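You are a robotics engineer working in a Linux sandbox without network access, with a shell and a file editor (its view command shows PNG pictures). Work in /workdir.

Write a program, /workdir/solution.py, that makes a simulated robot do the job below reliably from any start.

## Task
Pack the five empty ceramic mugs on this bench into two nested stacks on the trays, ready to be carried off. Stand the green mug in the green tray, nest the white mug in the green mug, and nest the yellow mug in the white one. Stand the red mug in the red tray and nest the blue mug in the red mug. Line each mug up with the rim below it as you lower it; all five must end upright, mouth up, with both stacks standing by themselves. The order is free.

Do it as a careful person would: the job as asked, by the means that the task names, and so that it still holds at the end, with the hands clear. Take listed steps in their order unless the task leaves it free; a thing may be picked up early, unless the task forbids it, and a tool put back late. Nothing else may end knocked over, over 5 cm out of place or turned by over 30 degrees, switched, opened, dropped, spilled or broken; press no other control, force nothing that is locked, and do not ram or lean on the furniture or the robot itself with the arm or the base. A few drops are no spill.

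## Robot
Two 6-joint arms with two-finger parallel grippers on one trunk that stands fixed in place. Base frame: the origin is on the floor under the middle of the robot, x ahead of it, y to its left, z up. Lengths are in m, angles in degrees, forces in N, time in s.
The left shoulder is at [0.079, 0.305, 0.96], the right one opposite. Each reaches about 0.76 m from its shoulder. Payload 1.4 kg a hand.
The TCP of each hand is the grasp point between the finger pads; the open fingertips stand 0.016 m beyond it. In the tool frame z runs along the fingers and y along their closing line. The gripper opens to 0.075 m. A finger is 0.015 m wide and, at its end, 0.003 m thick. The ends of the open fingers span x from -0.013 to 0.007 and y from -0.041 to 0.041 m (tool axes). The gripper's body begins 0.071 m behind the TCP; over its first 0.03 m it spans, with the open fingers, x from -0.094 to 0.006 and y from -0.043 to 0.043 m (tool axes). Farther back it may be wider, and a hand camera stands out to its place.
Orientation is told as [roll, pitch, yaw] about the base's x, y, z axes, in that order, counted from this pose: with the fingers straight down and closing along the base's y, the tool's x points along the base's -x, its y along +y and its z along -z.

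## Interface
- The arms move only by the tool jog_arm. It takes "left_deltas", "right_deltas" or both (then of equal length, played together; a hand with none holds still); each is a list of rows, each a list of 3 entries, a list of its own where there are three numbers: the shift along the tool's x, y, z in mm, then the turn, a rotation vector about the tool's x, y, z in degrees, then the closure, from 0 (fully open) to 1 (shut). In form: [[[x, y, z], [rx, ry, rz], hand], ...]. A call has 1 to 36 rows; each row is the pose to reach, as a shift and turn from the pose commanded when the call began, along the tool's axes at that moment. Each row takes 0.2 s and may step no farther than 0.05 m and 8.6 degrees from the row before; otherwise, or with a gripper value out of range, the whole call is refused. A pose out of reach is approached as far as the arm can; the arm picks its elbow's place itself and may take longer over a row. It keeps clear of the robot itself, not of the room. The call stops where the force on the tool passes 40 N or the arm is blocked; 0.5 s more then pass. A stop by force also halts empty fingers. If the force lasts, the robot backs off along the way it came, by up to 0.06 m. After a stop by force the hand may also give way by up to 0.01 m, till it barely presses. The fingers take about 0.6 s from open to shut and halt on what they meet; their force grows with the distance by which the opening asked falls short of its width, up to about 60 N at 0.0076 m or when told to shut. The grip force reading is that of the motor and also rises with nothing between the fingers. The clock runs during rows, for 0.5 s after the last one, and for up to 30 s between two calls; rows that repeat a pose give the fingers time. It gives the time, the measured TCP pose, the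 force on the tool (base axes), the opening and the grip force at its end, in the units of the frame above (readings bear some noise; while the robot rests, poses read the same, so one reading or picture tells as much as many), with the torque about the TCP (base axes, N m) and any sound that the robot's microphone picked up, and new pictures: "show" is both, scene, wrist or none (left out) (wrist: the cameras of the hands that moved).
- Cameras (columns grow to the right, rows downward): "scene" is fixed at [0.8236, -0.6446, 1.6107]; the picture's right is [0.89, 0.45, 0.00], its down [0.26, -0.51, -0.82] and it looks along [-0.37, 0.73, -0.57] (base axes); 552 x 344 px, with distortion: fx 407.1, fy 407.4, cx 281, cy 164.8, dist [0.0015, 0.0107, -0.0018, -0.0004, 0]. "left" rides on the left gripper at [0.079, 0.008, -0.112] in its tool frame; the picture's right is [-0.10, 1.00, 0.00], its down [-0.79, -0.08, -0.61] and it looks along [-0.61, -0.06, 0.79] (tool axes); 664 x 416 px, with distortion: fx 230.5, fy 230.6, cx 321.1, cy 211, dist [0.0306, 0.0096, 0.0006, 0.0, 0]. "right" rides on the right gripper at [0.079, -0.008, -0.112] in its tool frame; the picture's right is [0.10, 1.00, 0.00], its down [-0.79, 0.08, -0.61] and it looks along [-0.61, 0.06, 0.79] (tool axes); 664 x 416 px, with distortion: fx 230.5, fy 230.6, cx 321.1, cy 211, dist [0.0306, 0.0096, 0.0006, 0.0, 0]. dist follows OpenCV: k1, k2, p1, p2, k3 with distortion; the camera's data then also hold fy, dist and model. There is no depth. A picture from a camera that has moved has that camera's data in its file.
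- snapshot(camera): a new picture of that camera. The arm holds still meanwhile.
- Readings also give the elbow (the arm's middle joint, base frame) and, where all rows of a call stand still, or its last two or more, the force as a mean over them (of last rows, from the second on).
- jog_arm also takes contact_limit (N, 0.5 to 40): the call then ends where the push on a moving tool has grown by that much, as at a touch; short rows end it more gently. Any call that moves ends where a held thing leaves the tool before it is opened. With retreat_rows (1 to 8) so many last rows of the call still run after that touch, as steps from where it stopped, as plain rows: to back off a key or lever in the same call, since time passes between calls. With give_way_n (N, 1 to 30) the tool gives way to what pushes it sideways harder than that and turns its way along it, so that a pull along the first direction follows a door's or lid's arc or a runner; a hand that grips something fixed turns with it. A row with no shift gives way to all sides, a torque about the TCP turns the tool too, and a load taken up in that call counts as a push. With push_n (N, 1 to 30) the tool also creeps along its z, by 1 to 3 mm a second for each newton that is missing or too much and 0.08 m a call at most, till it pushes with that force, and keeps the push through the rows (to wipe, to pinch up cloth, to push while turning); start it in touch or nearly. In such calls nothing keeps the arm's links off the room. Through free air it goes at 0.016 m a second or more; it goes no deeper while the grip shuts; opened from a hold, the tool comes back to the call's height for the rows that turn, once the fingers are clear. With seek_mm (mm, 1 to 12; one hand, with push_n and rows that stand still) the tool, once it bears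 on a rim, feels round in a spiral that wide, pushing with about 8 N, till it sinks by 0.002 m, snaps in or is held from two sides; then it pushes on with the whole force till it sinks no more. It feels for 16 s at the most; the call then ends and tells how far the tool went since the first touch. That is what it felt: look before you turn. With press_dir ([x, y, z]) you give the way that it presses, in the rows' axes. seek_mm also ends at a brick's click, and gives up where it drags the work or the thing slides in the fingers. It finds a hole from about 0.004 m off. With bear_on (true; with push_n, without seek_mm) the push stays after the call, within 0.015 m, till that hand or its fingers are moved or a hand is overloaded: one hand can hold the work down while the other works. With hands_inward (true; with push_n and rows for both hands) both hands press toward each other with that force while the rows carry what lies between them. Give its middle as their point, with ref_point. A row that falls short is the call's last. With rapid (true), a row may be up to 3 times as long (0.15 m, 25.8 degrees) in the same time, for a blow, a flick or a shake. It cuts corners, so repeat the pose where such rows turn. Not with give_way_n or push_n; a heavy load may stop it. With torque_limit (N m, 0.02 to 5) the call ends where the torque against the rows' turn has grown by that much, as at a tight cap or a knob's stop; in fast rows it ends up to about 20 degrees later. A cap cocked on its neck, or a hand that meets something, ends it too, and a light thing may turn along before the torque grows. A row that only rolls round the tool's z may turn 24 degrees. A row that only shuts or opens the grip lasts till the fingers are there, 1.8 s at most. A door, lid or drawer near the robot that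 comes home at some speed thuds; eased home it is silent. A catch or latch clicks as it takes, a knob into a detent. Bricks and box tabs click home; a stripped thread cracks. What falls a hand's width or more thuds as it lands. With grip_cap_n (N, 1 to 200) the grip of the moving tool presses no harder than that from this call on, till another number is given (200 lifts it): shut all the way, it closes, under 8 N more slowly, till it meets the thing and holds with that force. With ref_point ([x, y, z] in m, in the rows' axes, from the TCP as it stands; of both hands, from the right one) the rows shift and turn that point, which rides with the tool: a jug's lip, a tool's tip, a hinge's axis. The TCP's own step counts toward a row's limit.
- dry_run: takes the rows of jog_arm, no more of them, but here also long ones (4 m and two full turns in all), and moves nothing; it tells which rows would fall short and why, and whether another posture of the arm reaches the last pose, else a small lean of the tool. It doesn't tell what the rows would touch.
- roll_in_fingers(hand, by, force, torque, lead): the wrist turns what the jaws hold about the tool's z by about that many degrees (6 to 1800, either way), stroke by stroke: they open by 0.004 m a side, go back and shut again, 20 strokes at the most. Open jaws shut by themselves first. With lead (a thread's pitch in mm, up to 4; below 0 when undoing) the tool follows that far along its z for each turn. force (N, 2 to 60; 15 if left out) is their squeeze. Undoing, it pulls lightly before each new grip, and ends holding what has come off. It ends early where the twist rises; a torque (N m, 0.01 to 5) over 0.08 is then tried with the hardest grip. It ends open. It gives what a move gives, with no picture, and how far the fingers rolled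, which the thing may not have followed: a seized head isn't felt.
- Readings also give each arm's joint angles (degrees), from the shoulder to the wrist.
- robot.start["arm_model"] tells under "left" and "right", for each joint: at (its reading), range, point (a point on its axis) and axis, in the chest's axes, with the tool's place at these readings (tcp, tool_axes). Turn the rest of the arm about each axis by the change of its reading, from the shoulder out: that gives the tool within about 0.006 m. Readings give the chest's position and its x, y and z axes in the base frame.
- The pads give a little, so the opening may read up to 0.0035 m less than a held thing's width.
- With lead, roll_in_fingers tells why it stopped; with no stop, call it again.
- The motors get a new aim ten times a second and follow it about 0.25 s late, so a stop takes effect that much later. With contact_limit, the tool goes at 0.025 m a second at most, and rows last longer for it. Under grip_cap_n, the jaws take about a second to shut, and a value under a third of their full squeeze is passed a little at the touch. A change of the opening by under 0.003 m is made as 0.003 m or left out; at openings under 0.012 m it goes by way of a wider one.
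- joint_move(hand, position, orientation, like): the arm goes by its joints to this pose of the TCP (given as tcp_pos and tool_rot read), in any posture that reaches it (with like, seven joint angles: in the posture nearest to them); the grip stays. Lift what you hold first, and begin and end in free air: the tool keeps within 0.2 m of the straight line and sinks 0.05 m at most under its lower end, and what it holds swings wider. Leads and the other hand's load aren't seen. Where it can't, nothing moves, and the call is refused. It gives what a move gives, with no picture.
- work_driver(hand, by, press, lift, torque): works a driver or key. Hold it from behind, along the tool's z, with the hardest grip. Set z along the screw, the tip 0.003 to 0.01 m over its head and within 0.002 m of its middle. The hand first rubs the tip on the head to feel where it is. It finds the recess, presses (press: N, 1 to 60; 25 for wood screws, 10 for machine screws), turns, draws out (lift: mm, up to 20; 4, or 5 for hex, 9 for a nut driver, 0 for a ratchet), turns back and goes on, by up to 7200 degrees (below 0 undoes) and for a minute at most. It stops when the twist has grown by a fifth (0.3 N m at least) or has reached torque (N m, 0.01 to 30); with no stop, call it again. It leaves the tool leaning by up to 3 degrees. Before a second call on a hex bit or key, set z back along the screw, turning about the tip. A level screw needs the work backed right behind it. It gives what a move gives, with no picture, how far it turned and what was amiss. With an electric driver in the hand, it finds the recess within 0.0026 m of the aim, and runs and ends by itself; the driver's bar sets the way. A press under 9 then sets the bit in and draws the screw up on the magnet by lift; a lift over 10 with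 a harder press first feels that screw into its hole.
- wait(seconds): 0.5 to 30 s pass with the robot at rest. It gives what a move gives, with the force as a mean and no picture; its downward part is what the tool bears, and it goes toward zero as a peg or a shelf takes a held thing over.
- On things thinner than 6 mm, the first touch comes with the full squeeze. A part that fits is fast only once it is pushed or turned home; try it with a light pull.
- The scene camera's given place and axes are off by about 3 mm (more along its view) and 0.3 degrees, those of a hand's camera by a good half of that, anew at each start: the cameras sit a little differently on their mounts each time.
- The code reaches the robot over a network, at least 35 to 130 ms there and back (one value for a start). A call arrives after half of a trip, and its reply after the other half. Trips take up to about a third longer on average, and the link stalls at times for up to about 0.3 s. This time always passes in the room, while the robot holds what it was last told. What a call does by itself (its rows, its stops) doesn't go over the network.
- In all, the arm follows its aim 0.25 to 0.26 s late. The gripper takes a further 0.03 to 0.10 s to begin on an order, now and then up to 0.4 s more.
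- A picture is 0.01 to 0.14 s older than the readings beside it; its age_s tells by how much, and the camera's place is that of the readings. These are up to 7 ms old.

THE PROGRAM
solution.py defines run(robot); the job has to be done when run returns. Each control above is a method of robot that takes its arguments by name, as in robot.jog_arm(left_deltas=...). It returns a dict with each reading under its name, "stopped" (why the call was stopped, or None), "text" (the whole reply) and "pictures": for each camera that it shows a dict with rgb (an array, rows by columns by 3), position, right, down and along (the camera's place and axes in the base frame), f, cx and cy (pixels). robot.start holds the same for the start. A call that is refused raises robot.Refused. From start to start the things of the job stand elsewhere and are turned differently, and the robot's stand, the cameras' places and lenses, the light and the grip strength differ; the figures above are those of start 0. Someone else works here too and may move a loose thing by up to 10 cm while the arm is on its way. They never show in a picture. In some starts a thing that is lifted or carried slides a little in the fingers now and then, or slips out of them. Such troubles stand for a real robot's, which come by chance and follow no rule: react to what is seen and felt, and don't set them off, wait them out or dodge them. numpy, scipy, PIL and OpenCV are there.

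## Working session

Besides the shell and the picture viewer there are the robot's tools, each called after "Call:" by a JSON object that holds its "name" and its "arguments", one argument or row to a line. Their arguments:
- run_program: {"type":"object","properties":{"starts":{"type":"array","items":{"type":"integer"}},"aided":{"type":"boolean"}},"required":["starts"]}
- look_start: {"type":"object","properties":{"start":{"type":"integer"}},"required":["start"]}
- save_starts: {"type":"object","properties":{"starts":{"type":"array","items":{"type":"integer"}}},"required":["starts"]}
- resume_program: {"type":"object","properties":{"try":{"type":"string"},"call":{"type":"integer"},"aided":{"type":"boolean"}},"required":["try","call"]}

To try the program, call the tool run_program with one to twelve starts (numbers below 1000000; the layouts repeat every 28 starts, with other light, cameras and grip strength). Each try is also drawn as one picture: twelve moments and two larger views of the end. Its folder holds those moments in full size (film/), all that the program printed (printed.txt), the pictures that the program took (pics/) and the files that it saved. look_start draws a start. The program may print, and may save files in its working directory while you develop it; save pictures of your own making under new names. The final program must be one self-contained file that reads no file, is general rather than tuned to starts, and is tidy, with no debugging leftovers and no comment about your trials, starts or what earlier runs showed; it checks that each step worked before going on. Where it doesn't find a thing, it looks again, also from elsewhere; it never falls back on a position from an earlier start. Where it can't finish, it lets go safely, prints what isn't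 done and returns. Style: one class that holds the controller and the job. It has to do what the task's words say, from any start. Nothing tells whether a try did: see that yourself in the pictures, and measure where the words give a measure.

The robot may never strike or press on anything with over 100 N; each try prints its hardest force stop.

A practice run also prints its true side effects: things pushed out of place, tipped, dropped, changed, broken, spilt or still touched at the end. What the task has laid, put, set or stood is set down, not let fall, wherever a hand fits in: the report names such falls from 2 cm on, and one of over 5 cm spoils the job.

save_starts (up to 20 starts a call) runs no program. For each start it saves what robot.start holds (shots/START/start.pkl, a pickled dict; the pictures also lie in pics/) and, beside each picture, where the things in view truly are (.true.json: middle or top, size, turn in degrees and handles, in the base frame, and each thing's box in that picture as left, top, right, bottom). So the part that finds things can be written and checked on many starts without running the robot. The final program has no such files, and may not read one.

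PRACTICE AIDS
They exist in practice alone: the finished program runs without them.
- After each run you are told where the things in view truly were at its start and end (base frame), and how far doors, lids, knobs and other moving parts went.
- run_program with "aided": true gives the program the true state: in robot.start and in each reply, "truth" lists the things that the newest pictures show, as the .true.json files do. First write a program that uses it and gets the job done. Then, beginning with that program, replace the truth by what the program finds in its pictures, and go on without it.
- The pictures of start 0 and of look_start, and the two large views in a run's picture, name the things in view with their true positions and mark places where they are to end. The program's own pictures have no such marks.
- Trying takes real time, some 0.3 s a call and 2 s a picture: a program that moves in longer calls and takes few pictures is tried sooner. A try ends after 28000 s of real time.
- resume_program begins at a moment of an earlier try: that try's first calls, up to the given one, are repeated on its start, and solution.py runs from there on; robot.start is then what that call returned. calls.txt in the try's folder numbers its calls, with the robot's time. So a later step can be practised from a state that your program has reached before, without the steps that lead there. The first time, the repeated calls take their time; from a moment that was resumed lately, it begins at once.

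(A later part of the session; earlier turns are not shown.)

```bash
cd /workdir; cat src/b_vision.py
```

```text
# ---------------------------------------------------------------- pictures

def colour_maps(rgb):
    """For each colour, how much every pixel looks like it (0 to 1)."""
    smooth = cv2.cvtColor(cv2.GaussianBlur(rgb, (0, 0), 0.7), cv2.COLOR_RGB2HSV)
    hue, saturation, value = np.moveaxis(smooth, -1, 0)

    def shade(middle, near, far, dull, full):
        return (ramp(abs(wrap(hue - middle)), far, near) * ramp(saturation, dull, full)
                * ramp(value, 0.03, 0.07))

    return {'red': shade(2, 9, 15, 0.5, 0.65), 'yellow': shade(47, 10, 16, 0.62, 0.78),
            'green': shade(125, 35, 50, 0.25, 0.42), 'blue': shade(220, 22, 35, 0.28, 0.45),
            'white': ramp(saturation, 0.36, 0.24) * ramp(value, 0.22, 0.36),
            'wood': shade(22, 10, 16, 0.26, 0.34) * ramp(value, 0.1, 0.16)}


def make_view(picture):
    axes = np.array([picture['right'], picture['down'], picture['along']]).T
    rgb = picture['rgb'].astype(np.float32) / 255
    return Record(pose=frame(picture['position'], Rotation.from_matrix(axes).as_matrix()),
                  focal=np.array([picture['f'], picture.get('fy', picture['f'])]),
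                  centre=np.array([picture['cx'], picture['cy']]),
                  distortion=picture.get('dist', np.zeros(5)), rgb=rgb, maps=colour_maps(rgb),
                  free_depth=np.full(rgb.shape[:2], 9, np.float32))


def to_pixels(view, local):
    """Where points that are given in the camera's axes appear in its picture."""
    x, y = np.moveaxis(np.clip(local[..., :2] / np.maximum(local[..., 2:], 1e-4), -3, 3), -1, 0)
    k1, k2, p1, p2, k3 = view.distortion
    r = x * x + y * y
    gain = 1 + r * (k1 + r * (k2 + r * k3))
    return view.centre + view.focal * np.stack([x * gain + 2 * p1 * x * y + p2 * (r + 2 * x * x),
                                                y * gain + 2 * p2 * x * y + p1 * (r + 2 * y * y)], -1)


def project(view, points):
    return to_pixels(view, to_local(view.pose, points))


def sample(image, pixels):
    table = pixels.reshape(len(pixels), -1, 2).astype(np.float32)
    values = cv2.remap(image, table, None, cv2.INTER_LINEAR)
    return values.reshape(pixels.shape[:-1] + image.shape[2:])


def probe(view, points):
    """The points' pixels, and whether each is in the picture and not behind the robot."""
    local = to_local(view.pose, points)
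    pixels = to_pixels(view, local)
    return pixels, (local[..., 2] > 0.02) & (sample(view.free_depth, pixels) > local[..., 2])


def cover(view, corners):
    """Marks what a convex part of the robot hides in the picture."""
    local = to_local(view.pose, corners)
    if local[:, 2].min() > 0.015:
        patch = np.full_like(view.free_depth, 9)
        outline = cv2.convexHull(to_pixels(view, local).round().astype(np.int32))
        cv2.fillConvexPoly(patch, outline, float(local[:, 2].min()))
        view.free_depth = np.minimum(view.free_depth, cv2.erode(patch, np.ones((5, 5))))


# Probes of a mug that is seen from +x: on its body, beside and below it, and in its mouth.
ON_BODY = np.vstack([ring(0.037, z, (-55, -25, 25, 55)) for z in (0.012, 0.035, 0.06, 0.083)])
OFF_BODY = np.vstack([ring(0.047, z, (-90, 90)) for z in (0.015, 0.04, 0.065, 0.088)]
                     + [ring(0.047, -0.006, (-30, 0, 30)), ring(0.047, 0.104, (150, 180, 210))])
IN_MOUTH = ring(0.018, MUG_HEIGHT, (45, 135, 225, 315))

# Probes of a tray: along each wall, and the way in which that wall faces.
WALL_NORMALS = np.repeat(toward(np.arange(0, 360, 90)), 7, 0)
WALL_POINTS = (WALL_NORMALS + np.tile(np.linspace(-0.85, 0.85, 7), 4)[:, None]
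               * np.cross(UP, WALL_NORMALS)) * [*TRAY_HALF, 0]


def mug_probes(poses, eye):
    """Points that show a mug's colour, points that do not, and points that show its inside."""
    sight = ((eye - origin(poses))[:, None] @ poses[:, :3, :3])[:, 0] - MUG_HEIGHT * UP
    facing = poses @ upright(np.zeros(3), heading(sight))
    steepness = ramp(unit(sight)[:, 2], 0.15, 0.35)
    return (to_world(facing, ON_BODY), to_world(facing, OFF_BODY), to_world(facing, IN_MOUTH),
            steepness)


def tray_probes(poses, eye):
    """Points just inside and just outside a tray's outline."""
    walls, normals = to_world(poses, WALL_POINTS), WALL_NORMALS @ np.swapaxes(poses[:, :3, :3], 1, 2)
    far = (((eye - walls) * normals).sum(-1) < 0)[..., None]
    edge, outward = walls + far * TRAY_HEIGHT * UP, 0.003 * (normals + np.where(far, UP, -UP))
    return edge - outward, edge + outward, edge[:, :1], np.zeros(len(poses))


def likeness(view, thing, probes):
    """How well the picture shows the thing at its probes: 1 at best, 0 where it is not in view."""
    *groups, steepness = probes
    votes = []
    for points, colour in zip(groups, (thing.colour, thing.colour, 'white')):
        pixels, seen = probe(view, points)
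        votes.append(((sample(view.maps[colour], pixels) * seen).mean(1), seen.mean(1)))
    (on, on_seen), (off, _), (mouth, mouth_seen) = votes
    return 1.3 * on - 0.3 * on_seen - 1.2 * off + 0.35 * steepness * (mouth - mouth_seen)


def match(views, thing, poses):
    return sum(likeness(view, thing, thing.probes(poses, origin(view.pose))) for view in views)


def register(view, things, span):
    """Turns a camera, by up to that many degrees, till its picture shows the things in place."""
    for steps in (np.linspace(-span, span, 13), np.linspace(-span, span, 7) / 6):
        turns = turn(np.stack(grid(steps, steps, steps[::3] / 2), 1))
        back = view.pose @ np.linalg.inv(frame(axes=turns)) @ np.linalg.inv(view.pose)
        scores = -0.02 * length(turn_vector(turns)) / span
        for thing in things:
            *groups, steepness = thing.probes(thing.pose[None], origin(view.pose))
            scores += likeness(view, thing, [to_world(back, g[0]) for g in groups] + [steepness])
        view.pose = view.pose @ frame(axes=turns[scores.argmax()])


def handle_votes(view, mug, yaws, hidden):
    """For each way the handle might point, how much of it shows there beside the mug's body."""
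    points = to_world(upright(origin(mug.pose), yaws), HANDLE)
    pixels, seen = probe(view, points)
    body = np.zeros_like(view.free_depth)
    outline = project(view, to_world(mug.pose, MUG_SKIN[:36] * [1.08, 1.08, 1]))
    cv2.fillConvexPoly(body, cv2.convexHull(outline.round().astype(np.int32)), 1)
    seen &= (sample(cv2.dilate(body, np.ones((3, 3))), pixels) == 0) & ~hidden(view, points, mug)
    colours = sample(view.maps[mug.colour], pixels)
    backdrop = np.minimum(*(sample(view.maps[mug.colour], project(view, points + shift))
                            for shift in (0.014 * unit(points - origin(mug.pose) - 0.05 * UP),
                                          0.02 * unit(points - origin(mug.pose) - 0.05 * UP))))
    return ((colours - 0.35 - 0.65 * backdrop * colours) * seen).mean(1)


SIDE, FOOT, LIP, GLAZE = range(4)


def mug_outline(pose, eye):
    """Points on the edges that a camera sees of a mug, their outward normals and their kinds."""
    eye = to_local(pose, eye)
    heights = np.linspace(0.008, 0.088, 17)
    radii = np.interp(heights, (0, 0.05), (FOOT_RADIUS, RIM_RADIUS))
    edges = []
    for side in (-1, 1):
        out = toward(heading(eye) + side * np.degrees(np.arccos(radii / max(length(eye[:2]), 0.04))))
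        edges.append((out * radii[:, None] + heights[:, None] * UP, out, SIDE))
    out = toward(heading(eye) + np.arange(-175, 180, 10))
    for kind, radius, height, fillet in ((FOOT, FOOT_RADIUS - 0.004, 0.004, 0.004),
                                         (LIP, RIM_RADIUS - 0.002, MUG_HEIGHT - 0.002, 0.002),
                                         (GLAZE, 0.0385, 0.0938, 0)):
        centres = out * radius + height * UP
        level, above = ((eye - centres) * out).sum(1), eye[2] - height
        normals = unit(abs(level)[:, None] * UP - (above * np.sign(level))[:, None] * out)
        normals *= -1 if kind == FOOT else 1
        outer = (level > 0) & (above > 0.08 * level) if kind == GLAZE else (normals * out).sum(1) > 0
        shows = outer & (abs(normals[:, 2]) > 0.3)
        edges.append(((centres + fillet * normals)[shows], normals[shows], kind))
    points, normals = (np.vstack([edge[i] for edge in edges]) for i in (0, 1))
    kinds = np.concatenate([np.full(len(edge[0]), edge[2]) for edge in edges])
    return to_world(pose, points), normals @ pose[:3, :3].T, kinds


def find_edges(view, mug, reach, hidden):
    """Seeks a mug's edges within so many pixels of where they are expected.

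    Gives the expected points, how a shift of each would move it across its edge (pixels per
    metre), how far off the edge was found (pixels), and how clear it was (0 to 1).
    """
    points, normals, kinds = mug_outline(mug.pose, origin(view.pose))
    pixels = project(view, points)
    rates = (project(view, points[:, None] + 1e-4 * np.eye(3)) - pixels[:, None]) / 1e-4
    along = unit(np.einsum('ni,nij->nj', np.cross(normals, points - origin(view.pose)), rates))
    across = along[:, ::-1] * [1, -1]
    across *= np.sign(np.einsum('ni,nij,nj->n', normals, rates, across))[:, None]
    steps = np.arange(-reach - 2.5, reach + 2.6, 0.5)
    lines = pixels[:, None] + steps[:, None] * across[:, None]
    rgb = sum(sample(view.rgb, lines + k * along[:, None]) for k in (-1, 0, 1)) / 3
    change = (rgb[:, 2:] - rgb[:, :-2])[:, 4:-4]
    own, pale = (sample(view.maps[colour], lines) for colour in (mug.colour, 'white'))
    depth = to_local(view.pose, points)[:, 2:]
    free = sample(view.free_depth, lines) > depth
    # From above, the far lip is a thin white line against whatever lies behind it.
    white_lip = ((kinds == LIP) & (to_local(mug.pose, origin(view.pose))[2] > MUG_HEIGHT))[:, None]
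    strength = np.where(white_lip, np.maximum(-change.sum(2) / 3 ** 0.5, 0), length(change))
    fitting = np.where(white_lip, np.maximum(pale[:, 4:-6], 0.5),
                       own[:, 1:-9] * (1 - 0.6 * own[:, 9:-1]))
    peak = np.zeros(strength.shape, bool)
    peak[:, 1:-1] = (strength[:, 1:-1] >= strength[:, :-2]) & (strength[:, 1:-1] >= strength[:, 2:])
    steps = steps[5:-5]
    score = (np.sqrt(strength) * fitting * peak * free[:, 3:-7] * free[:, 7:-3]
             * np.exp(-0.5 * (steps / reach) ** 2))
    rows, best = np.arange(len(points)), np.clip(score.argmax(1), 1, len(steps) - 2)
    before, at, after = (strength[rows, best + k] for k in (-1, 0, 1))
    offsets = steps[best] + np.clip((before - after) / np.minimum(before - 2 * at + after, -1e-6),
                                    -1, 1) / 4
    clarity = ramp(score[rows, best], 0.06, 0.25) * ~hidden(view, points, mug) * (depth[:, 0] > 0.05)
    if mug.colour == 'white':
        clarity *= kinds != GLAZE
    return points, np.einsum('nj,nij->ni', across, rates), offsets, clarity


def fit_edges(views, mugs, hidden):
    """Shifts and turns cameras and mugs, each as far as its leeway allows, till the edges agree."""
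    parts = views + mugs
    stiffness = np.concatenate([part.leeway for part in parts]) ** -2.0
    moved = np.zeros(stiffness.size)
    for reach in (8, 6, 4, 3, 2, 2):
        blocks, sightings = [], []
        for (i, view), (j, mug) in product(enumerate(views), enumerate(mugs, len(views))):
            points, rates, offsets, clarity = find_edges(view, mug, reach, hidden)
            slopes = np.zeros((len(points), len(parts), 6))
            for index, sign in ((i, -1), (j, 1)):
                levers = np.radians(points - origin(parts[index].pose))
                slopes[:, index] = sign * np.hstack([rates, np.cross(levers, rates)])
            blocks.append((slopes.reshape(len(points), -1), offsets, clarity))
            sightings.append((view, mug, (clarity * (abs(offsets) < 1)).sum()))
        slopes, offsets, clarity = (np.concatenate(column) for column in zip(*blocks))
        step = np.zeros_like(moved)
        for scale in reach / np.array([1, 2, 4, 4, 4]):
            weights = clarity / (1 + ((offsets - slopes @ step) / scale) ** 2) ** 2 / (reach / 2) ** 2
            step = np.linalg.solve(slopes.T @ (slopes * weights[:, None]) + np.diag(stiffness),
                                   slopes.T @ (weights * offsets) - stiffness * moved)
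        moved += step
        for part, change in zip(parts, step.reshape(-1, 6)):
            part.pose = frame(origin(part.pose) + change[:3], turn(change[3:]) @ part.pose[:3, :3])
    for part in parts:
        part.edges = sum(count for *pair, count in sightings if any(p is part for p in pair))


def leeway(level, vertical, tilt, spin):
    return np.array([level, level, vertical, tilt, tilt, spin])
```

```bash
cd /workdir; cat src/c_packer.py
```

```text
# ---------------------------------------------------------------- grasps and paths

def handle_grasp(pitch):
    """The tool's pose in a mug's axes when it holds the handle."""
    return pitched([0.069, 0, 0.065], 180, pitch)


def rim_grasp(azimuth, side, pitch):
    """The tool's pose in a mug's axes when it pinches the wall at the mug's left or right."""
    position = 0.037 * toward(azimuth + 90 * side) - 0.007 * toward(azimuth) + 0.088 * UP
    return pitched(position, azimuth, pitch)


def eased(count):
    return (1 - np.cos(np.pi * np.arange(1, count + 1) / count)) / 2


def distance(start, goal):
    """The way and the angle between poses."""
    trace = (start[..., :3, :3] * goal[..., :3, :3]).sum((-1, -2))
    return length(origin(goal) - origin(start)), np.degrees(np.arccos(np.clip(trace / 2 - 0.5, -1, 1)))


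def line(start, goal, step):
    """Poses along a straight line, slow at both ends."""
    way, angle = distance(start, goal)
    shares = eased(2 + int(max(way, angle / 220) / step))
    return frame(origin(start) + shares[:, None] * (origin(goal) - origin(start)),
                 turn(turn_vector(goal[:3, :3] @ start[:3, :3].T), shares) @ start[:3, :3])


def crowding(room):
    """The cost of having only so much room; too little is ruled out."""
    return np.where(room > 0.007, 3e4 * np.maximum(0.028 - room, 0) ** 2, np.inf)


# ---------------------------------------------------------------- the controller and the job

class MugPacker:
    """Looks, plans and moves both arms till the stacks stand. A step that fails raises a
    RuntimeError; the job then puts down what it holds, looks again and tries anew."""

    def __init__(self, robot):
        self.robot, self.readings = robot, dict(robot.start)
        self.arms, self.mugs, self.trays = {}, {}, {}
        for name, colours in STACKS.items():
            arm = make_arm(name, robot.start['arm_model'][name], robot.start['chest position'])
            arm.bias = np.zeros(6)  # true joint angles less their readings
            arm.opening, arm.load, arm.held, arm.grip = FULL_OPENING, 0.0, None, np.eye(4)
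            self.arms[name] = arm
            self.adopt_reading(arm)
            below = self.trays[colours[0]] = Record(colour=colours[0], probes=tray_probes, pose=None)
            for level, colour in enumerate(colours):
                below = self.mugs[colour] = Record(
                    colour=colour, probes=mug_probes, pose=None, arm=arm, below=below, level=level,
                    placed=False, votes=0.0, edges=0.0)
        self.scene_pose = None
        self.front, self.machine, self.spots = 1.0, np.ones(2), None

    # ------------------------------------------------------------ moving

    def reading(self, arm):
        angles = Rotation.from_euler('xyz', self.readings[arm.name + '_tool_rot'], degrees=True)
        return frame(self.readings[arm.name + '_tcp_pos'], angles.as_matrix() @ DOWNWARD)

    def joints(self, arm):
        return solve(arm, self.reading(arm)) + arm.bias

    def hand(self, arm):
        return tool_pose(arm, self.joints(arm))

    def aim(self, arm):
        return tool_pose(arm, arm.wanted + arm.bias)

    def width(self, arm):
        return self.readings[arm.name + '_gripper_width']

    def droop(self, arm, joints):
        return sag(arm, joints, to_world(arm.grip, np.array([[0.004, 0, MUG_HEIGHT / 2]]))[0])

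    def adopt_reading(self, arm):
        """Takes the measured pose as the commanded one, as the robot does after a stop."""
        arm.command, arm.trim = solve(arm, self.reading(arm)), np.zeros(6)
        arm.wanted = arm.command + arm.load * self.droop(arm, arm.command)

    def play(self, arm, joints, load=None):
        """Runs through true joint angles, and makes up for the sag as the load goes to its new value."""
        loads = np.linspace(arm.load, arm.load if load is None else load, len(joints) + 1)[1:, None]
        wanted = joints - arm.bias
        trims = arm.trim * (loads / arm.load if arm.load else np.ones_like(loads))
        rows = [arm.command]
        for command in wanted - loads * self.droop(arm, wanted) - trims:
            way, angle = distance(tool_pose(arm, rows[-1]), tool_pose(arm, command))
            rows += list(np.linspace(rows[-1], command, 2 + int(max(way / 0.045, angle / 7.8)))[1:])
        arm.wanted, arm.load, arm.trim = wanted[-1], loads[-1, 0], trims[-1]
        for first in range(1, len(rows), 36):
            chunk = np.array(rows[first:first + 36])
            steps = np.linalg.inv(tool_pose(arm, arm.command)) @ tool_pose(arm, chunk)
            deltas = [[(1000 * origin(step)).tolist(), turn_vector(step[:3, :3]).tolist(),
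                       1 - arm.opening / FULL_OPENING] for step in steps]
            reply = self.robot.jog_arm(**{arm.name + '_deltas': deltas})
            self.readings.update(reply)
            arm.command = chunk[-1]
            if reply['stopped']:
                if arm.held and self.width(arm) < 0.002:
                    arm.load = 0.0
                self.adopt_reading(arm)
                raise RuntimeError(reply['stopped'])

    def slide(self, arm, goal, step=0.015):
        self.play(arm, solve(arm, line(self.aim(arm), goal, step)))

    def reach(self, arm, goal):
        """Goes straight to a pose, then makes up what the joints' friction has kept from it."""
        self.slide(arm, goal, 0.012)
        for _ in range(3):
            miss, _ = distance(self.hand(arm), goal)
            if miss > 0.02:
                raise RuntimeError('something holds the hand back')
            if miss < 0.002:
                break
            arm.trim = arm.trim + self.joints(arm) - solve(arm, goal)
            self.play(arm, solve(arm, goal[None]))

    def sink(self, arm, goal):
        """Comes down onto a pose with every joint on the same side of its friction each time, so
        that the miss of one descent tells the correction for the next."""
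        joints = solve(arm, goal)
        lead = solve(arm, shifted(goal, 0.022 * UP)) - joints
        lead = np.where(abs(lead) > 0.15, np.sign(lead), [1, 1, 1, 1, -1, 1]) * np.maximum(abs(lead), 1.4)
        self.play(arm, joints + np.array([0.6, 1, 1, 0.8, 0.55, 0.35, 0.2, 0.08, 0, 0])[:, None] * lead)
        miss = self.joints(arm) - joints
        arm.trim = arm.trim + miss
        arm.wanted = arm.wanted + miss

    def hold_still(self, arm, rows, load=None):
        self.play(arm, np.tile(arm.wanted + arm.bias, (rows, 1)), load)

    def set_fingers(self, arm, opening):
        arm.opening = opening
        self.hold_still(arm, 3)

    def travel(self, arm, goal):
        """Goes to a pose on the best of many paths that rise, draw back, swing and come in."""
        ends = np.array([self.aim(arm), goal])
        arms_way = origin(ends) - arm.base
        angles, radii, heights = heading(arms_way), length(arms_way[:, :2]), origin(ends)[:, 2]
        axes = turn(UP, -angles) @ ends[:, :3, :3]
        twist = turn_vector(axes[1] @ axes[0].T)

        def poses(stations):
            angle, radius, height, share = np.moveaxis(stations, -1, 0)
            position = arm.base * [1, 1, 0] + radius[..., None] * toward(angle) + height[..., None] * UP
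            return frame(position, turn(UP, angle) @ turn(twist, share) @ axes[0])

        paths = set()
        for height, radius, rise, early in product(
                BENCH + np.array([0, 0.12, 0.15, 0.18, 0.22, 0.26, 0.31]), (1, 0.5, 0.43, 0.36),
                (0, 1), (0,) if arm.held else (0, 0.5)):
            top, near = np.maximum(heights, height), np.minimum(radii, radius)
            if rise:
                top = np.maximum(top, heights.max())
            paths.add(((angles[0], radii[0], heights[0], 0),
                       (angles[0], radii[0], heights[0] + rise * (top[0] - heights[0]), 0),
                       (angles[0], near[0], top[0], early), (angles[1], near[1], top[1], 1 - early),
                       (angles[1], radii[1], heights[1] + rise * (top[1] - heights[1]), 1),
                       (angles[1], radii[1], heights[1], 1)))
        paths = np.array(sorted(paths))
        ways, turns = distance(poses(paths[:, :-1]), poses(paths[:, 1:]))
        legs = np.maximum(ways, turns / 220)
        least = min(0.02, self.room(arm, ends).min())
        best = (np.inf, None, None)
        for index in np.argsort(legs.sum(1)):
            if 10 * legs[index].sum() > best[0]:
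                break
            marks = np.r_[0, np.cumsum(legs[index] + 1e-9)]
            spots = np.linspace(0, marks[-1], 3 + int(marks[-1] / 0.012))
            track = poses(np.stack([np.interp(spots, marks, row) for row in paths[index].T], 1))
            if slack(arm, track).min() < min(0, slack(arm, ends).min()) - 0.5:
                continue
            room = self.room(arm, track)
            cost = (10 * marks[-1] + 400 * (least - min(room.min(), least))
                    + 100 * np.maximum(0.035 - room, 0).sum() * 0.1)
            if room.min() > min(least, 0.01) - 0.003 and cost < best[0]:
                best = (cost, paths[index], legs[index])
        if best[1] is None:
            raise RuntimeError('no free path')
        _, path, legs = best
        stations = [path[:1]]
        for start, end, leg in zip(path, path[1:], legs):
            if leg > 1e-4:
                shares = eased(2 + int(leg / (0.018 if arm.held else 0.026)))
                stations.append(start + shares[:, None] * (end - start))
        arm.trim = np.zeros(6)
        self.play(arm, solve(arm, poses(np.vstack(stations))))

    # ------------------------------------------------------------ room

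    def gaps(self, points, ignore=()):
        """How far the points are from the furniture, the trays and the mugs."""
        x, y, z = np.moveaxis(points, -1, 0)
        gaps = [outside(self.machine[0] - x, self.machine[1] - y, z - BENCH - MACHINE_HEIGHT)]
        if 'bench' not in ignore:
            gaps += [outside(self.front - x, z - BENCH), outside(x - 0.19, z - 0.9)]
        gaps += [gap_to_walls(tray.pose, points) for tray in self.trays.values()
                 if tray.pose is not None]
        for mug in self.mugs.values():
            if mug.colour not in ignore and mug.pose is not None:
                gaps += [gap_to_body(mug.pose, points), gap_to_handle(mug.pose, points)]
        return np.minimum.reduce(gaps)

    def mug_room(self, mug, poses):
        """The room round a mug at these poses, leaving out what it would stand on."""
        ignore = ['bench', mug.colour]
        if mug.level and origin(poses)[..., 2].min() > BENCH + MUG_HEIGHT / 2:
            ignore.append(mug.below.colour)
        return self.gaps(to_world(poses, MUG_SKIN), ignore).min(-1)

    def room(self, arm, poses, ignore=()):
        """The room round an arm, and round what it holds, with the tool at these poses."""
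        joints = solve(arm, poses)
        centres, radii = arm_skin(arm, joints, arm.opening if arm.held else OPEN)
        ignore = [*ignore, arm.held.colour] if arm.held else ignore
        if arm.held:
            centres = np.concatenate([centres, to_world(poses @ arm.grip, MUG_SKIN)], -2)
            radii = np.r_[radii, np.zeros(len(MUG_SKIN))]
        room = (self.gaps(centres, ignore) - radii).min(-1)
        other, = (a for a in self.arms.values() if a is not arm)
        for rod in rods(other, self.joints(other)):
            room = np.minimum(room, (gap_to_rod(*rod, centres[..., ::3, :]) - radii[::3]).min(-1) - 0.03)
        camera = to_world(poses, CAMERA[None])[..., 0, :]
        return np.minimum(room, length((camera - arm.base)[..., :2]) - 0.11)

    def effort(self, arm, poses, ignore=(), rise=0.02):
        """The cost of working at these tool poses and a little above; infinite where it can't be."""
        spare = np.minimum(slack(arm, poses), slack(arm, shifted(poses, rise * UP)))
        swing = abs(solve(arm, poses)[..., 4])
        costs = np.where(spare > 0, 0.08 * np.maximum(10 - spare, 0) ** 2 + (swing / 40) ** 2, np.inf)
        able = np.isfinite(costs)
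        if able.any():
            costs[able] += crowding(self.room(arm, poses[able], ignore))
        return costs

    def doorways(self, arm, mug, poses, by_handle):
        """For each grasp, the best pose to come from or to draw back to, and its cost."""
        back = -unit(poses[..., :3, 2] * [1, 1, 0])
        ways = [(0.02, 0.045), (0.045, 0.005)] if by_handle else [(0.004, 0.047)]
        doors = np.array([shifted(poses, far * back + high * UP) for far, high in ways])
        costs = self.effort(arm, doors, [mug.colour], 0)
        best = costs.argmin(0)
        return doors[best, np.arange(len(poses))], costs.min(0)

    def grasp_costs(self, arm, mug, poses, by_handle, rise=0.03):
        costs = self.effort(arm, poses, [mug.colour], rise)
        able = np.isfinite(costs)
        if able.any():
            costs[able] += self.doorways(arm, mug, poses[able], by_handle)[1] / 2
        return costs

    # ------------------------------------------------------------ planning

    def seat(self, mug):
        """Where the foot of a mug belongs in the mug below it."""
        return to_world(mug.below.pose, np.array([[0, 0, MUG_HEIGHT - SEAT_DEPTH]]))[0]

    def tray_spots(self, mug):
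        """Spots in the tray, and their costs: near its middle, but within reach for the top mug."""
        x, y = grid(np.arange(-0.056, 0.057, 0.007), np.arange(-0.021, 0.022, 0.007))
        spots = to_world(mug.below.pose, np.stack([x, y, np.full_like(x, TRAY_FLOOR)], 1))
        top = (len(STACKS[mug.arm.name]) - 1) * (MUG_HEIGHT - SEAT_DEPTH) + 0.035
        pitches = np.arange(60, 89.0)
        tops = upright(spots + top * UP, heading(mug.arm.base - spots))[:, None] @ handle_grasp(pitches)
        needed = np.where(slack(mug.arm, tops) > 4, pitches, 150).min(1)
        return spots, 100 * np.hypot(x, y) + 0.6 * (needed - 60)

    def plan_placing(self, mug, grasps):
        """For each grasp, the best pose of the mug in its place, and the cost."""
        arm = mug.arm
        spots, costs = (self.seat(mug)[None], np.zeros(1)) if mug.level else self.tray_spots(mug)
        index, swerve = grid(np.arange(len(spots)), np.arange(-48, 49, 6))
        targets = upright(spots[index], heading(arm.base - spots[index]) + swerve)
        costs = costs[index] + crowding(self.mug_room(mug, targets) + 0.002) / 3
        results = []
        for grasp in grasps:
            rough = np.where(slack(arm, shifted(targets @ grasp, 0.035 * UP)) > 0, costs, np.inf)
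            few = np.argsort(rough + (swerve[index * 0 + np.arange(len(index))] / 40) ** 2)[:60]
            few = np.union1d(few, np.argsort(rough)[:60])
            totals = rough[few] + self.placing_costs(mug, targets[few] @ grasp)
            results.append((targets[few[totals.argmin()]], totals.min()))
        return [np.array(column) for column in zip(*results)]

    def placing_costs(self, mug, poses):
        held, mug.arm.held = mug.arm.held, None
        costs = self.grasp_costs(mug.arm, mug, poses, True, 0.035)
        mug.arm.held = held
        return costs

    def plan_turn(self, arm, mug, grasps, later):
        """A rim grasp, and a pose on the bench at which the mug offers its handle to its own arm."""
        spots = np.vstack([origin(mug.pose) * [1, 1, 0] + BENCH * UP,
                           self.spots[length(self.spots - origin(mug.pose)) < 0.3]])
        index, swerve = grid(np.arange(len(spots)), np.arange(-180, 180, 15))
        goals = upright(spots[index], heading(mug.arm.base - spots[index]) + swerve)
        costs = crowding(self.mug_room(mug, goals) - 0.005) + 15 * length(spots[index] - spots[0])
        for tray in self.trays.values():
            costs[(abs(to_local(tray.pose, spots[index])[:, :2]) < TRAY_HALF).all(1)] = np.inf
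        afterwards = 60 + abs(swerve) / 4 + 60 * length(spots[index] - mug.arm.base)
        offered = np.isfinite(costs) & (abs(swerve) <= 60)
        for choice in np.argsort(later)[:2]:
            direct = self.grasp_costs(mug.arm, mug, goals[offered] @ grasps[choice], True)
            afterwards[offered] = np.minimum(afterwards[offered], direct + later[choice] - later.min())
        costs = costs + afterwards
        goals, costs = goals[np.isfinite(costs)], costs[np.isfinite(costs)]

        azimuth, side, pitch = grid(np.arange(-180, 180, 10), (-1, 1), np.arange(15, 56, 10))
        beside_handle = abs(wrap(azimuth + 90 * side)) >= 40
        pinches = rim_grasp(azimuth, side, pitch)[beside_handle]
        picking = (self.grasp_costs(arm, mug, mug.pose @ pinches, False)
                   + ((pitch[beside_handle] - 28) / 15) ** 2)
        pinches, picking = pinches[np.isfinite(picking)], picking[np.isfinite(picking)]
        if not len(pinches) or not len(goals):
            return None
        poses = goals[:, None] @ pinches
        totals = np.where(slack(arm, poses) > 2, costs[:, None] + picking, np.inf)
        totals += (solve(arm, poses)[..., 4] / 40) ** 2
        goal, pinch = np.unravel_index(np.argsort(totals, None)[:400], totals.shape)
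        totals = totals[goal, pinch] + self.grasp_costs(arm, mug, poses[goal, pinch], False)
        best = totals.argmin()
        if np.isfinite(totals[best]):
            return Record(arm=arm, grasp=pinches[pinch[best]], goal=goals[goal[best]], cost=totals[best])
        return None
```

```bash
cd /workdir; cat src/d_look.py; cat dev/hook_survey.py; cat dev/lay.py; cat dev/sim.py
```

```text
    # ------------------------------------------------------------ looking

    def view(self, camera):
        """A new picture, with the camera where it is believed to be and the robot masked out."""
        view = make_view(self.robot.snapshot(camera=camera)['pictures'][camera])
        view.arm = self.arms.get(camera)
        if view.arm:
            view.mount = np.linalg.inv(self.reading(view.arm)) @ view.pose
            view.pose = self.hand(view.arm) @ view.mount
            view.leeway = leeway(0.008, 0.008, 1.5, 1.5)
        elif self.scene_pose is None:
            view.leeway = leeway(0.003, 0.003, 0.3, 0.3)
        else:
            view.pose, view.leeway = self.scene_pose, leeway(1e-5, 1e-5, 1e-3, 1e-3)
        ball = unit(np.array([way for way in product((-1, 0, 1), repeat=3) if any(way)], float))
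        for arm in self.arms.values():
            hand = self.hand(arm)
            for finger in finger_corners(self.width(arm), FINGER):
                cover(view, to_world(hand, finger[:2].reshape(-1, 3)))
                cover(view, to_world(hand, finger[1:].reshape(-1, 3)))
            cover(view, to_world(hand, PALM))
            for start, end, radius in rods(arm, self.joints(arm)) if arm is not view.arm else ():
                cover(view, np.vstack([start + radius * ball, end + radius * ball]))
        return view

    def hidden(self, view, points, mug):
        """Which of a mug's points the other things hide from a camera."""
        sight = (origin(view.pose) - points)[..., None, :]
        ways = np.minimum(np.geomspace(0.001, 0.5, 28), length(sight))[..., None]
        return self.gaps(points[..., None, :] + ways * unit(sight), [mug.colour]).min(-1) < -0.001

    def standing(self):
        held = [arm.held for arm in self.arms.values()]
        return [mug for mug in self.mugs.values()
                if mug.pose is not None and not any(mug is other for other in held)]

    def best_pose(self, views, thing, centre, spans, steps):
        """The upright pose within these spans (x, y, yaw) that the pictures show best, and how well."""
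        x, y, yaw = grid(*(np.arange(-(span // step), span // step + 1) * step
                           for span, step in zip(spans, steps)))
        poses = upright(origin(centre) + np.stack([x, y, 0 * x], 1), yaw_of(centre) + yaw)
        scores = np.concatenate([match(views, thing, poses[first:first + 4000])
                                 for first in range(0, len(poses), 4000)])
        near = scores > scores.max() - 0.04
        near &= distance(poses[scores.argmax()], poses)[0] < 0.02
        near &= abs(yaw - yaw[scores.argmax()]) < 10
        return upright(origin(poses[near]).mean(0), yaw_of(centre) + yaw[near].mean()), scores.max()

    def search(self, views, thing):
        """Seeks a thing all over the bench; a thing that is not found gets no pose."""
        middle = frame([0.6, 0, BENCH])
        if thing.probes is tray_probes:
            middle, _ = self.best_pose(self.blurred(views, thing, 0.008), thing, middle,
                                       (0.3, 0.6, 90), (0.015, 0.015, 12))
            pose, score = self.refine_tray(views, thing, middle)
        else:
            pose, score = self.best_pose(views, thing, middle, (0.3, 0.8, 0), (0.008, 0.008, 1))
            thing.votes = 0.0
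        thing.pose, thing.score = pose if score > 0.4 else None, score

    def blurred(self, views, thing, blur):
        return views

    def refine_tray(self, views, tray, pose):
        pose, _ = self.best_pose(views, tray, pose, (0.016, 0.016, 10), (0.004, 0.004, 2.5))
        return self.best_pose(views, tray, pose, (0.003, 0.003, 2), (0.0015, 0.0015, 1))

    def follow(self, views, thing):
        """Notices when a thing has been moved, and finds where to."""
        tray = thing.probes is tray_probes
        now = match(views, thing, thing.pose[None])[0]
        pose, score = self.best_pose(views, thing, thing.pose, (0.13, 0.13, 24 * tray),
                                     (0.01, 0.01, 8) if tray else (0.006, 0.006, 1))
        if tray:
            pose, score = self.refine_tray(views, thing, pose)
        way, _ = distance(pose, thing.pose)
        if way > 0.008 and score > max(0.55, now + 0.4):
            thing.pose, thing.votes, thing.placed = pose, 0.0, False
        elif tray and way < 0.008 and score > 0.9:
            thing.pose = pose

    def follow_tilt(self, views, mug, pivot):
        """Notices when a mug has tipped about a point, or slid from it."""
        nod, lean, sink, out = grid(np.arange(-48, 25, 6), (-14, -7, 0, 7, 14),
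                                    np.arange(-0.024, 0.007, 0.006), (-0.012, -0.006, 0, 0.006))
        axes, zero = turn(UP, yaw_of(mug.pose)), 0 * nod
        changes = frame(pivot + np.stack([out, zero, sink], 1) @ axes.T,
                        turn(np.stack([lean, nod, zero], 1) @ axes.T))
        poses = changes @ frame(-pivot) @ mug.pose
        oddness = np.hypot(nod, lean) / 150 + 8 * np.hypot(sink, out) + 0.06 * (np.hypot(nod, lean) > 0)
        mug.pose = poses[(match(views, mug, poses) - oddness).argmax()]

    def find_handle(self, views, mug):
        yaws = np.arange(-180, 180, 3.0)
        mug.votes = 0.6 * mug.votes + sum(handle_votes(view, mug, yaws, self.hidden) for view in views)
        smooth = sum(np.roll(mug.votes, k) * (4 - abs(k)) for k in range(-3, 4))
        mug.pose = upright(origin(mug.pose), yaws[smooth.argmax()])

    def expect_handle(self, mug):
        """Starts the handle's votes anew from the way the hand has left it."""
        mug.votes = 0.5 * np.exp(-0.5 * (wrap(np.arange(-180, 180, 3.0) - yaw_of(mug.pose)) / 20) ** 2)

    def calibrate(self, view):
        """Takes the place of a hand's camera, as its picture tells it, for the arm's true posture."""
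        arm, seen = view.arm, view.pose @ np.linalg.inv(view.mount)
        for _ in range(2):
            poses = tool_pose(arm, self.joints(arm) + 0.01 * np.eye(7, 6))
            misses = np.hstack([1000 * (origin(seen) - origin(poses)),
                                4 * turn_vector(seen[:3, :3] @ np.swapaxes(poses[:, :3, :3], 1, 2))])
            slopes = (misses[6] - misses[:6]).T / 0.01
            arm.bias = arm.bias + np.linalg.solve(slopes.T @ slopes + 0.5 * np.eye(6),
                                                  slopes.T @ misses[6] - 0.1 * arm.bias)

    def fit(self, views, mugs, freedom):
        for mug in mugs:
            mug.leeway = (leeway(freedom, 1e-5, 1e-3, 1e-3) if not mug.placed else
                          leeway(0.001, 1e-4, 0.2 if mug.level else 1e-3, 1e-3))
        fit_edges(views, mugs, self.hidden)

    def look(self, arm, loose=None):
        """Brings all that is known up to date. A held mug, or one just let go, may have tipped."""
        scene, wrist = views = [self.view('scene'), self.view(arm.name)]
        mugs = [mug for mug in self.standing() if mug is not loose]
        if arm.held:
            arm.held.pose = self.hand(arm) @ arm.grip
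        register(wrist, mugs + list(self.trays.values()), 3)
        for mug in mugs:
            self.follow(views, mug)
        self.fit(views, mugs, 0.004)
        self.calibrate(wrist)
        for tray in self.trays.values():
            self.follow(views, tray)
        for mug in mugs:
            if not mug.placed:
                self.find_handle(views, mug)
        loose = arm.held or loose
        if loose:
            seen_hand = wrist.pose @ np.linalg.inv(wrist.mount)
            if arm.held:
                loose.pose = seen_hand @ arm.grip
            self.follow_tilt(views, loose, origin(seen_hand if arm.held else loose.pose))
            wrist.leeway, loose.leeway = scene.leeway, leeway(0.004, 0.003, 3, 1e-3)
            fit_edges(views, [loose], self.hidden)
            if arm.held:
                arm.grip = np.linalg.inv(self.hand(arm)) @ loose.pose
        return views

    def map_bench(self, views):
        """Finds the bench's front edge, and the corner of the machine that stands at its back left."""
        xs, ys = np.arange(0.25, 0.9, 0.01), np.arange(-0.5, 0.8, 0.01)
        x, y = grid(xs, ys)
        cells = np.stack([x, y, np.full_like(x, BENCH + 0.002)], 1).reshape(len(xs), len(ys), 3)
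        nothing, wood, seen = Record(colour='bench'), 0, False
        for view in views:
            pixels, shows = probe(view, cells)
            shows &= ~self.hidden(view, cells, nothing)
            for tray in self.trays.values():
                shows &= (abs(to_local(tray.pose, cells)[..., :2]) > TRAY_HALF + 0.01).any(-1)
            wood, seen = np.maximum(wood, sample(view.maps['wood'], pixels) * shows), seen | shows
        bare = (2 * wood - 1) * seen
        feet = np.array([origin(mug.pose) for mug in self.standing()])
        between = (ys > feet[:, 1].min()) & (ys < feet[:, 1].max())
        self.front = min(xs[np.cumsum(bare[:, between].sum(1)).argmin()], feet[:, 0].min() - 0.03)
        behind = bare * (xs > self.front + 0.05)[:, None] * (ys > origin(self.trays['green'].pose)[1])
        corners = behind[::-1, ::-1].cumsum(0).cumsum(1)[::-1, ::-1]
        row, column = np.unravel_index((corners - 1e-3 * (xs[:, None] + ys)).argmin(), corners.shape)
        self.machine = np.array([xs[row], ys[column]])
        x, y = grid(feet[:, 0].min() + np.array([0.01, 0.045, 0.08, 0.12, 0.16]),
                    np.arange(feet[:, 1].min(), feet[:, 1].max() + 0.01, 0.04))
        self.spots = np.stack([x, y, np.full_like(x, BENCH)], 1)

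    def outlook(self, arm, azimuth=0):
        """A pose above the bench's front from which the hand's camera overlooks it."""
        return pitched(arm.base * [1, 1, 0] + 0.29 * toward(azimuth) + (BENCH + 0.25) * UP, azimuth, 32)

    def survey(self):
        """Raises both hands, finds all things and measures how the cameras truly stand."""
        for arm in self.arms.values():
            arm.opening = OPEN
            self.slide(arm, shifted(self.aim(arm), max(0, BENCH + 0.11 - origin(self.aim(arm))[2]) * UP), 0.03)
        things = [*self.trays.values(), *self.mugs.values()]
        for swerve in (0, 25, -25):
            for arm in self.arms.values():
                self.slide(arm, self.outlook(arm, swerve * np.sign(arm.base[1])), 0.026)
            scene, *wrists = views = [self.view(camera) for camera in ('scene', *self.arms)]
            for thing in things:
                self.search([scene], thing)
            for view in wrists:
                register(view, [thing for thing in things if thing.pose is not None], 7)
                view.leeway = leeway(0.012, 0.012, 3, 3)
            for _ in range(2):
                for thing in things:
                    self.search(views, thing)
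                if len(self.standing()) < 2:
                    break
                self.fit(views, self.standing(), 0.02)
            if all(thing.pose is not None for thing in things):
                break
        else:
            missing = [thing.colour for thing in things if thing.pose is None]
            raise RuntimeError('a mug or tray is not to be seen: ' + ', '.join(missing))
        self.scene_pose = scene.pose
        for view in wrists:
            self.calibrate(view)
        self.map_bench(wrists)
        for mug in self.mugs.values():
            self.find_handle(views, mug)


def run(robot):
    import pickle
    P=MugPacker(robot); pics={}
    for arm in P.arms.values():
        arm.opening = OPEN
        P.slide(arm, shifted(P.aim(arm), max(0, BENCH + 0.11 - origin(P.aim(arm))[2]) * UP), 0.03)
    for arm in P.arms.values(): P.slide(arm,P.outlook(arm),0.026)
    reps={c:robot.snapshot(camera=c) for c in('scene','left','right')}
    pickle.dump(dict(start={k:v for k,v in robot.start.items() if k!='pictures'},readings={k:v for k,v in P.readings.items() if k!='pictures'},reps=reps),open('survey.pkl','wb'))
import json,glob,pickle,numpy as np,cv2
def layout(i):
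    things={}
    order=[]
    for cam in('scene','left','right'):
        T=json.load(open(f'/workdir/shots/{i}/pics/000_{cam}.true.json'))['things']
        for t in T:
            key=(t['name'],tuple(t.get('centre',t.get('top'))))
            if key not in things: things[key]=t
    L=list(things.values()); out={}
    ms=sorted([t for t in L if t['name']=='mug'],key=lambda t:-t['centre'][1]+.019*np.sin(np.radians(t['yaw'])))
    out['mugs']=[]
    for t in ms:
        a=np.radians(t['yaw']); c=np.array(t['centre'])-.019*np.array([np.cos(a),np.sin(a),0]); c[2]=.88; out['mugs'].append((c,t['yaw']))
    for t in L:
        if 'tray' in t['name'] and 'top' in t: out['green' if 'passed' in t['name'] else 'red']=(np.array(t['top']),t['yaw'])
        if 'tray' in t['name'] and 'centre' in t: out.setdefault('green' if 'passed' in t['name'] else 'red',(np.array(t['centre'])-[0,0,.012],t['yaw']))
        if 'black drawer' in t['name']: out['drawer']=np.array(t['centre'])
        if 'beige drawer' in t['name']: out['drawer']=np.array(t['centre'])-[0,.58,0]
        if 'pump' in t['name']: out['pump']=np.array(t['centre'])
    return out
if __name__=='__main__':
    tiles=[]
    for i in range(28):
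        L=layout(i); S=pickle.load(open(f'shots/{i}/start.pkl','rb')); im=np.full((300,400,3),255,np.uint8)
        def px(p): return (int(200-p[1]*270),int(300-p[0]*270))
        d=L['drawer']; cv2.line(im,px([d[0]-.155,1]),px([d[0]-.155,-1]),(120,80,40),1)
        cv2.rectangle(im,px(d[:2]+[.07,.47]),px(d[:2]+[.45,.9]),(60,60,60),-1)
        for (c,y),col in zip(L['mugs'],[(150,150,150),(0,160,0),(220,200,0),(220,0,0),(0,0,220)]):
            cv2.circle(im,px(c),10,col,-1); cv2.line(im,px(c),px(c[:2]+.076*np.array([np.cos(np.radians(y)),np.sin(np.radians(y))])),col,3)
        for k,col in(('green',(0,160,0)),('red',(220,0,0))):
            c,y=L[k]; a=np.radians(y); u=np.array([np.cos(a),np.sin(a)]); v=np.array([-u[1],u[0]])
            cv2.polylines(im,[np.array([px(c[:2]+u*s*.11+v*t*.08) for s,t in((1,1),(1,-1),(-1,-1),(-1,1))])],True,col,2)
        for s in(1,-1): cv2.circle(im,px([.06,.3*s]),6,(0,0,0),-1)
        p=S['pictures']['scene']; cv2.circle(im,px(np.clip(p['position'],-.7,1.08)),6,(255,0,255),-1)
        for h in('left','right'): cv2.circle(im,px(S[h+'_tcp_pos']),4,(0,0,0),1)
        cv2.putText(im,str(i),(5,20),0,.7,(0,0,0),2); cv2.rectangle(im,(0,0),(399,299),(0,0,0),1); tiles.append(im)
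        print(i,len(L['mugs']),d[:2],np.round(L['pump']-d,3) if 'pump' in L else None,np.round(p['position'],2),round(p['f']))
    from PIL import Image
    Image.fromarray(np.vstack([np.hstack(tiles[j:j+5]+[tiles[0]*0]*(5-len(tiles[j:j+5]))) for j in range(0,28,5)])).save('dev/s.png')
import sys,time,pickle
sys.path.insert(0,'/workdir/dev'); from lay import layout
exec(open('src/a_geometry.py').read()+open('src/b_vision.py').read()+open('src/c_packer.py').read())
np.set_printoptions(precision=3,suppress=True)
class R: pass
def setup(i):
    r=R(); r.start=pickle.load(open(f'shots/{i}/start.pkl','rb')); P=MugPacker(r); L=layout(i)
    for (c,y),k in zip(L['mugs'],['white','green','yellow','red','blue']): P.mugs[k].pose=upright(c,y)
    for k in P.trays: P.trays[k].pose=upright([*L[k][0][:2],BENCH],L[k][1])
    P.front=L['drawer'][0]-.17; P.machine=L['drawer'][:2]+[.08,.47]
    C=np.array([c for c,y in L['mugs']]); x,y=grid(C[:,0].min()+np.array([.01,.045,.08,.12,.16]),np.arange(C[:,1].min(),C[:,1].max()+.01,.04)); P.spots=np.stack([x,y,0*x+BENCH],1)
    def play(arm,joints,load=None):
        arm.wanted=joints[-1]; T=tool_pose(arm,joints[-1]); P.rows+=len(joints)
        P.readings[arm.name+'_tcp_pos']=origin(T); P.readings[arm.name+'_tool_rot']=Rotation.from_matrix(T[:3,:3]@DOWNWARD).as_euler('xyz',degrees=True)
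        P.top=max(P.top,origin(tool_pose(arm,joints))[:,2].max())
    P.play=play; P.rows=0; P.top=0
    for a in P.arms.values(): play(a,solve(a,rest(a)[None]))
    return P
def rest(a): return pitched([.36,a.base[1],1.13],0,32)
def go(P,a,T,tag):
    try: P.travel(a,T)
    except RuntimeError as e: print('   !!',tag,e,P.room(a,np.array([P.aim(a),T])),slack(a,np.array([P.aim(a),T]))); P.play(a,solve(a,T[None]))
def carry(P,a,m,grasp,goal,byh,up):
    go(P,a,P.doorways(a,m,(m.pose@grasp)[None],byh)[0][0],'pick'); a.held=m; a.grip=np.linalg.inv(grasp); a.opening=0.013
    P.play(a,solve(a,shifted(m.pose@grasp,.025*UP)[None])); P.top=0; go(P,a,shifted(goal@grasp,up*UP),'carry'); m.pose=goal; a.held=None; top=P.top
    P.play(a,solve(a,P.doorways(a,m,(m.pose@grasp)[None],byh)[0])); return top-origin(grasp)[2]-BENCH
if __name__=='__main__':
  for i in map(int,sys.argv[1:]):
    P=setup(i); t=time.time(); out=''
    for name in('right','left'):
        a=P.arms[name]
        for c in STACKS[name]:
            m=P.mugs[c]
            for k in range(4):
                pitches=np.arange(45,86,5); G=handle_grasp(pitches); T,later=P.plan_placing(m,G); later=later+((pitches-57)/8)**2
                if not np.isfinite(later).any(): out+=f' {c}:NOPLACE'; m.pose=upright(P.seat(m) if m.level else origin(m.below.pose),180); break
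                tot=later+P.grasp_costs(a,m,m.pose@G,True); b=tot.argmin()
                if tot[b]<later.min()+22:
                    h=carry(P,a,m,G[b],T[b],True,.03 if m.level else .045); out+=f' {c[0].upper()}:p{pitches[b]} c{tot[b]:.0f} h{h*100:.0f}'+('' if m.level else f' o{length(origin(T[b])-origin(m.below.pose))*100:.1f}')+';'; break
                pl=P.plan_turn(a,m,G,later)
                if pl is None: out+=f' {c}:NOTURN'; m.pose=T[later.argmin()]; break
                d=length(origin(pl.goal)-origin(m.pose)); dy=wrap(yaw_of(pl.goal)-yaw_of(m.pose)); h=carry(P,a,m,pl.grasp,pl.goal,False,.025); out+=f' [{c[0]} p{180-tilt_of(pl.grasp):.0f} c{pl.cost:.0f} d{d*100:.0f} y{dy:.0f} h{h*100:.0f}]'
        go(P,a,rest(a),'rest')
    print(i,out,f'{time.time()-t:.0f}s',P.rows,flush=True)
```

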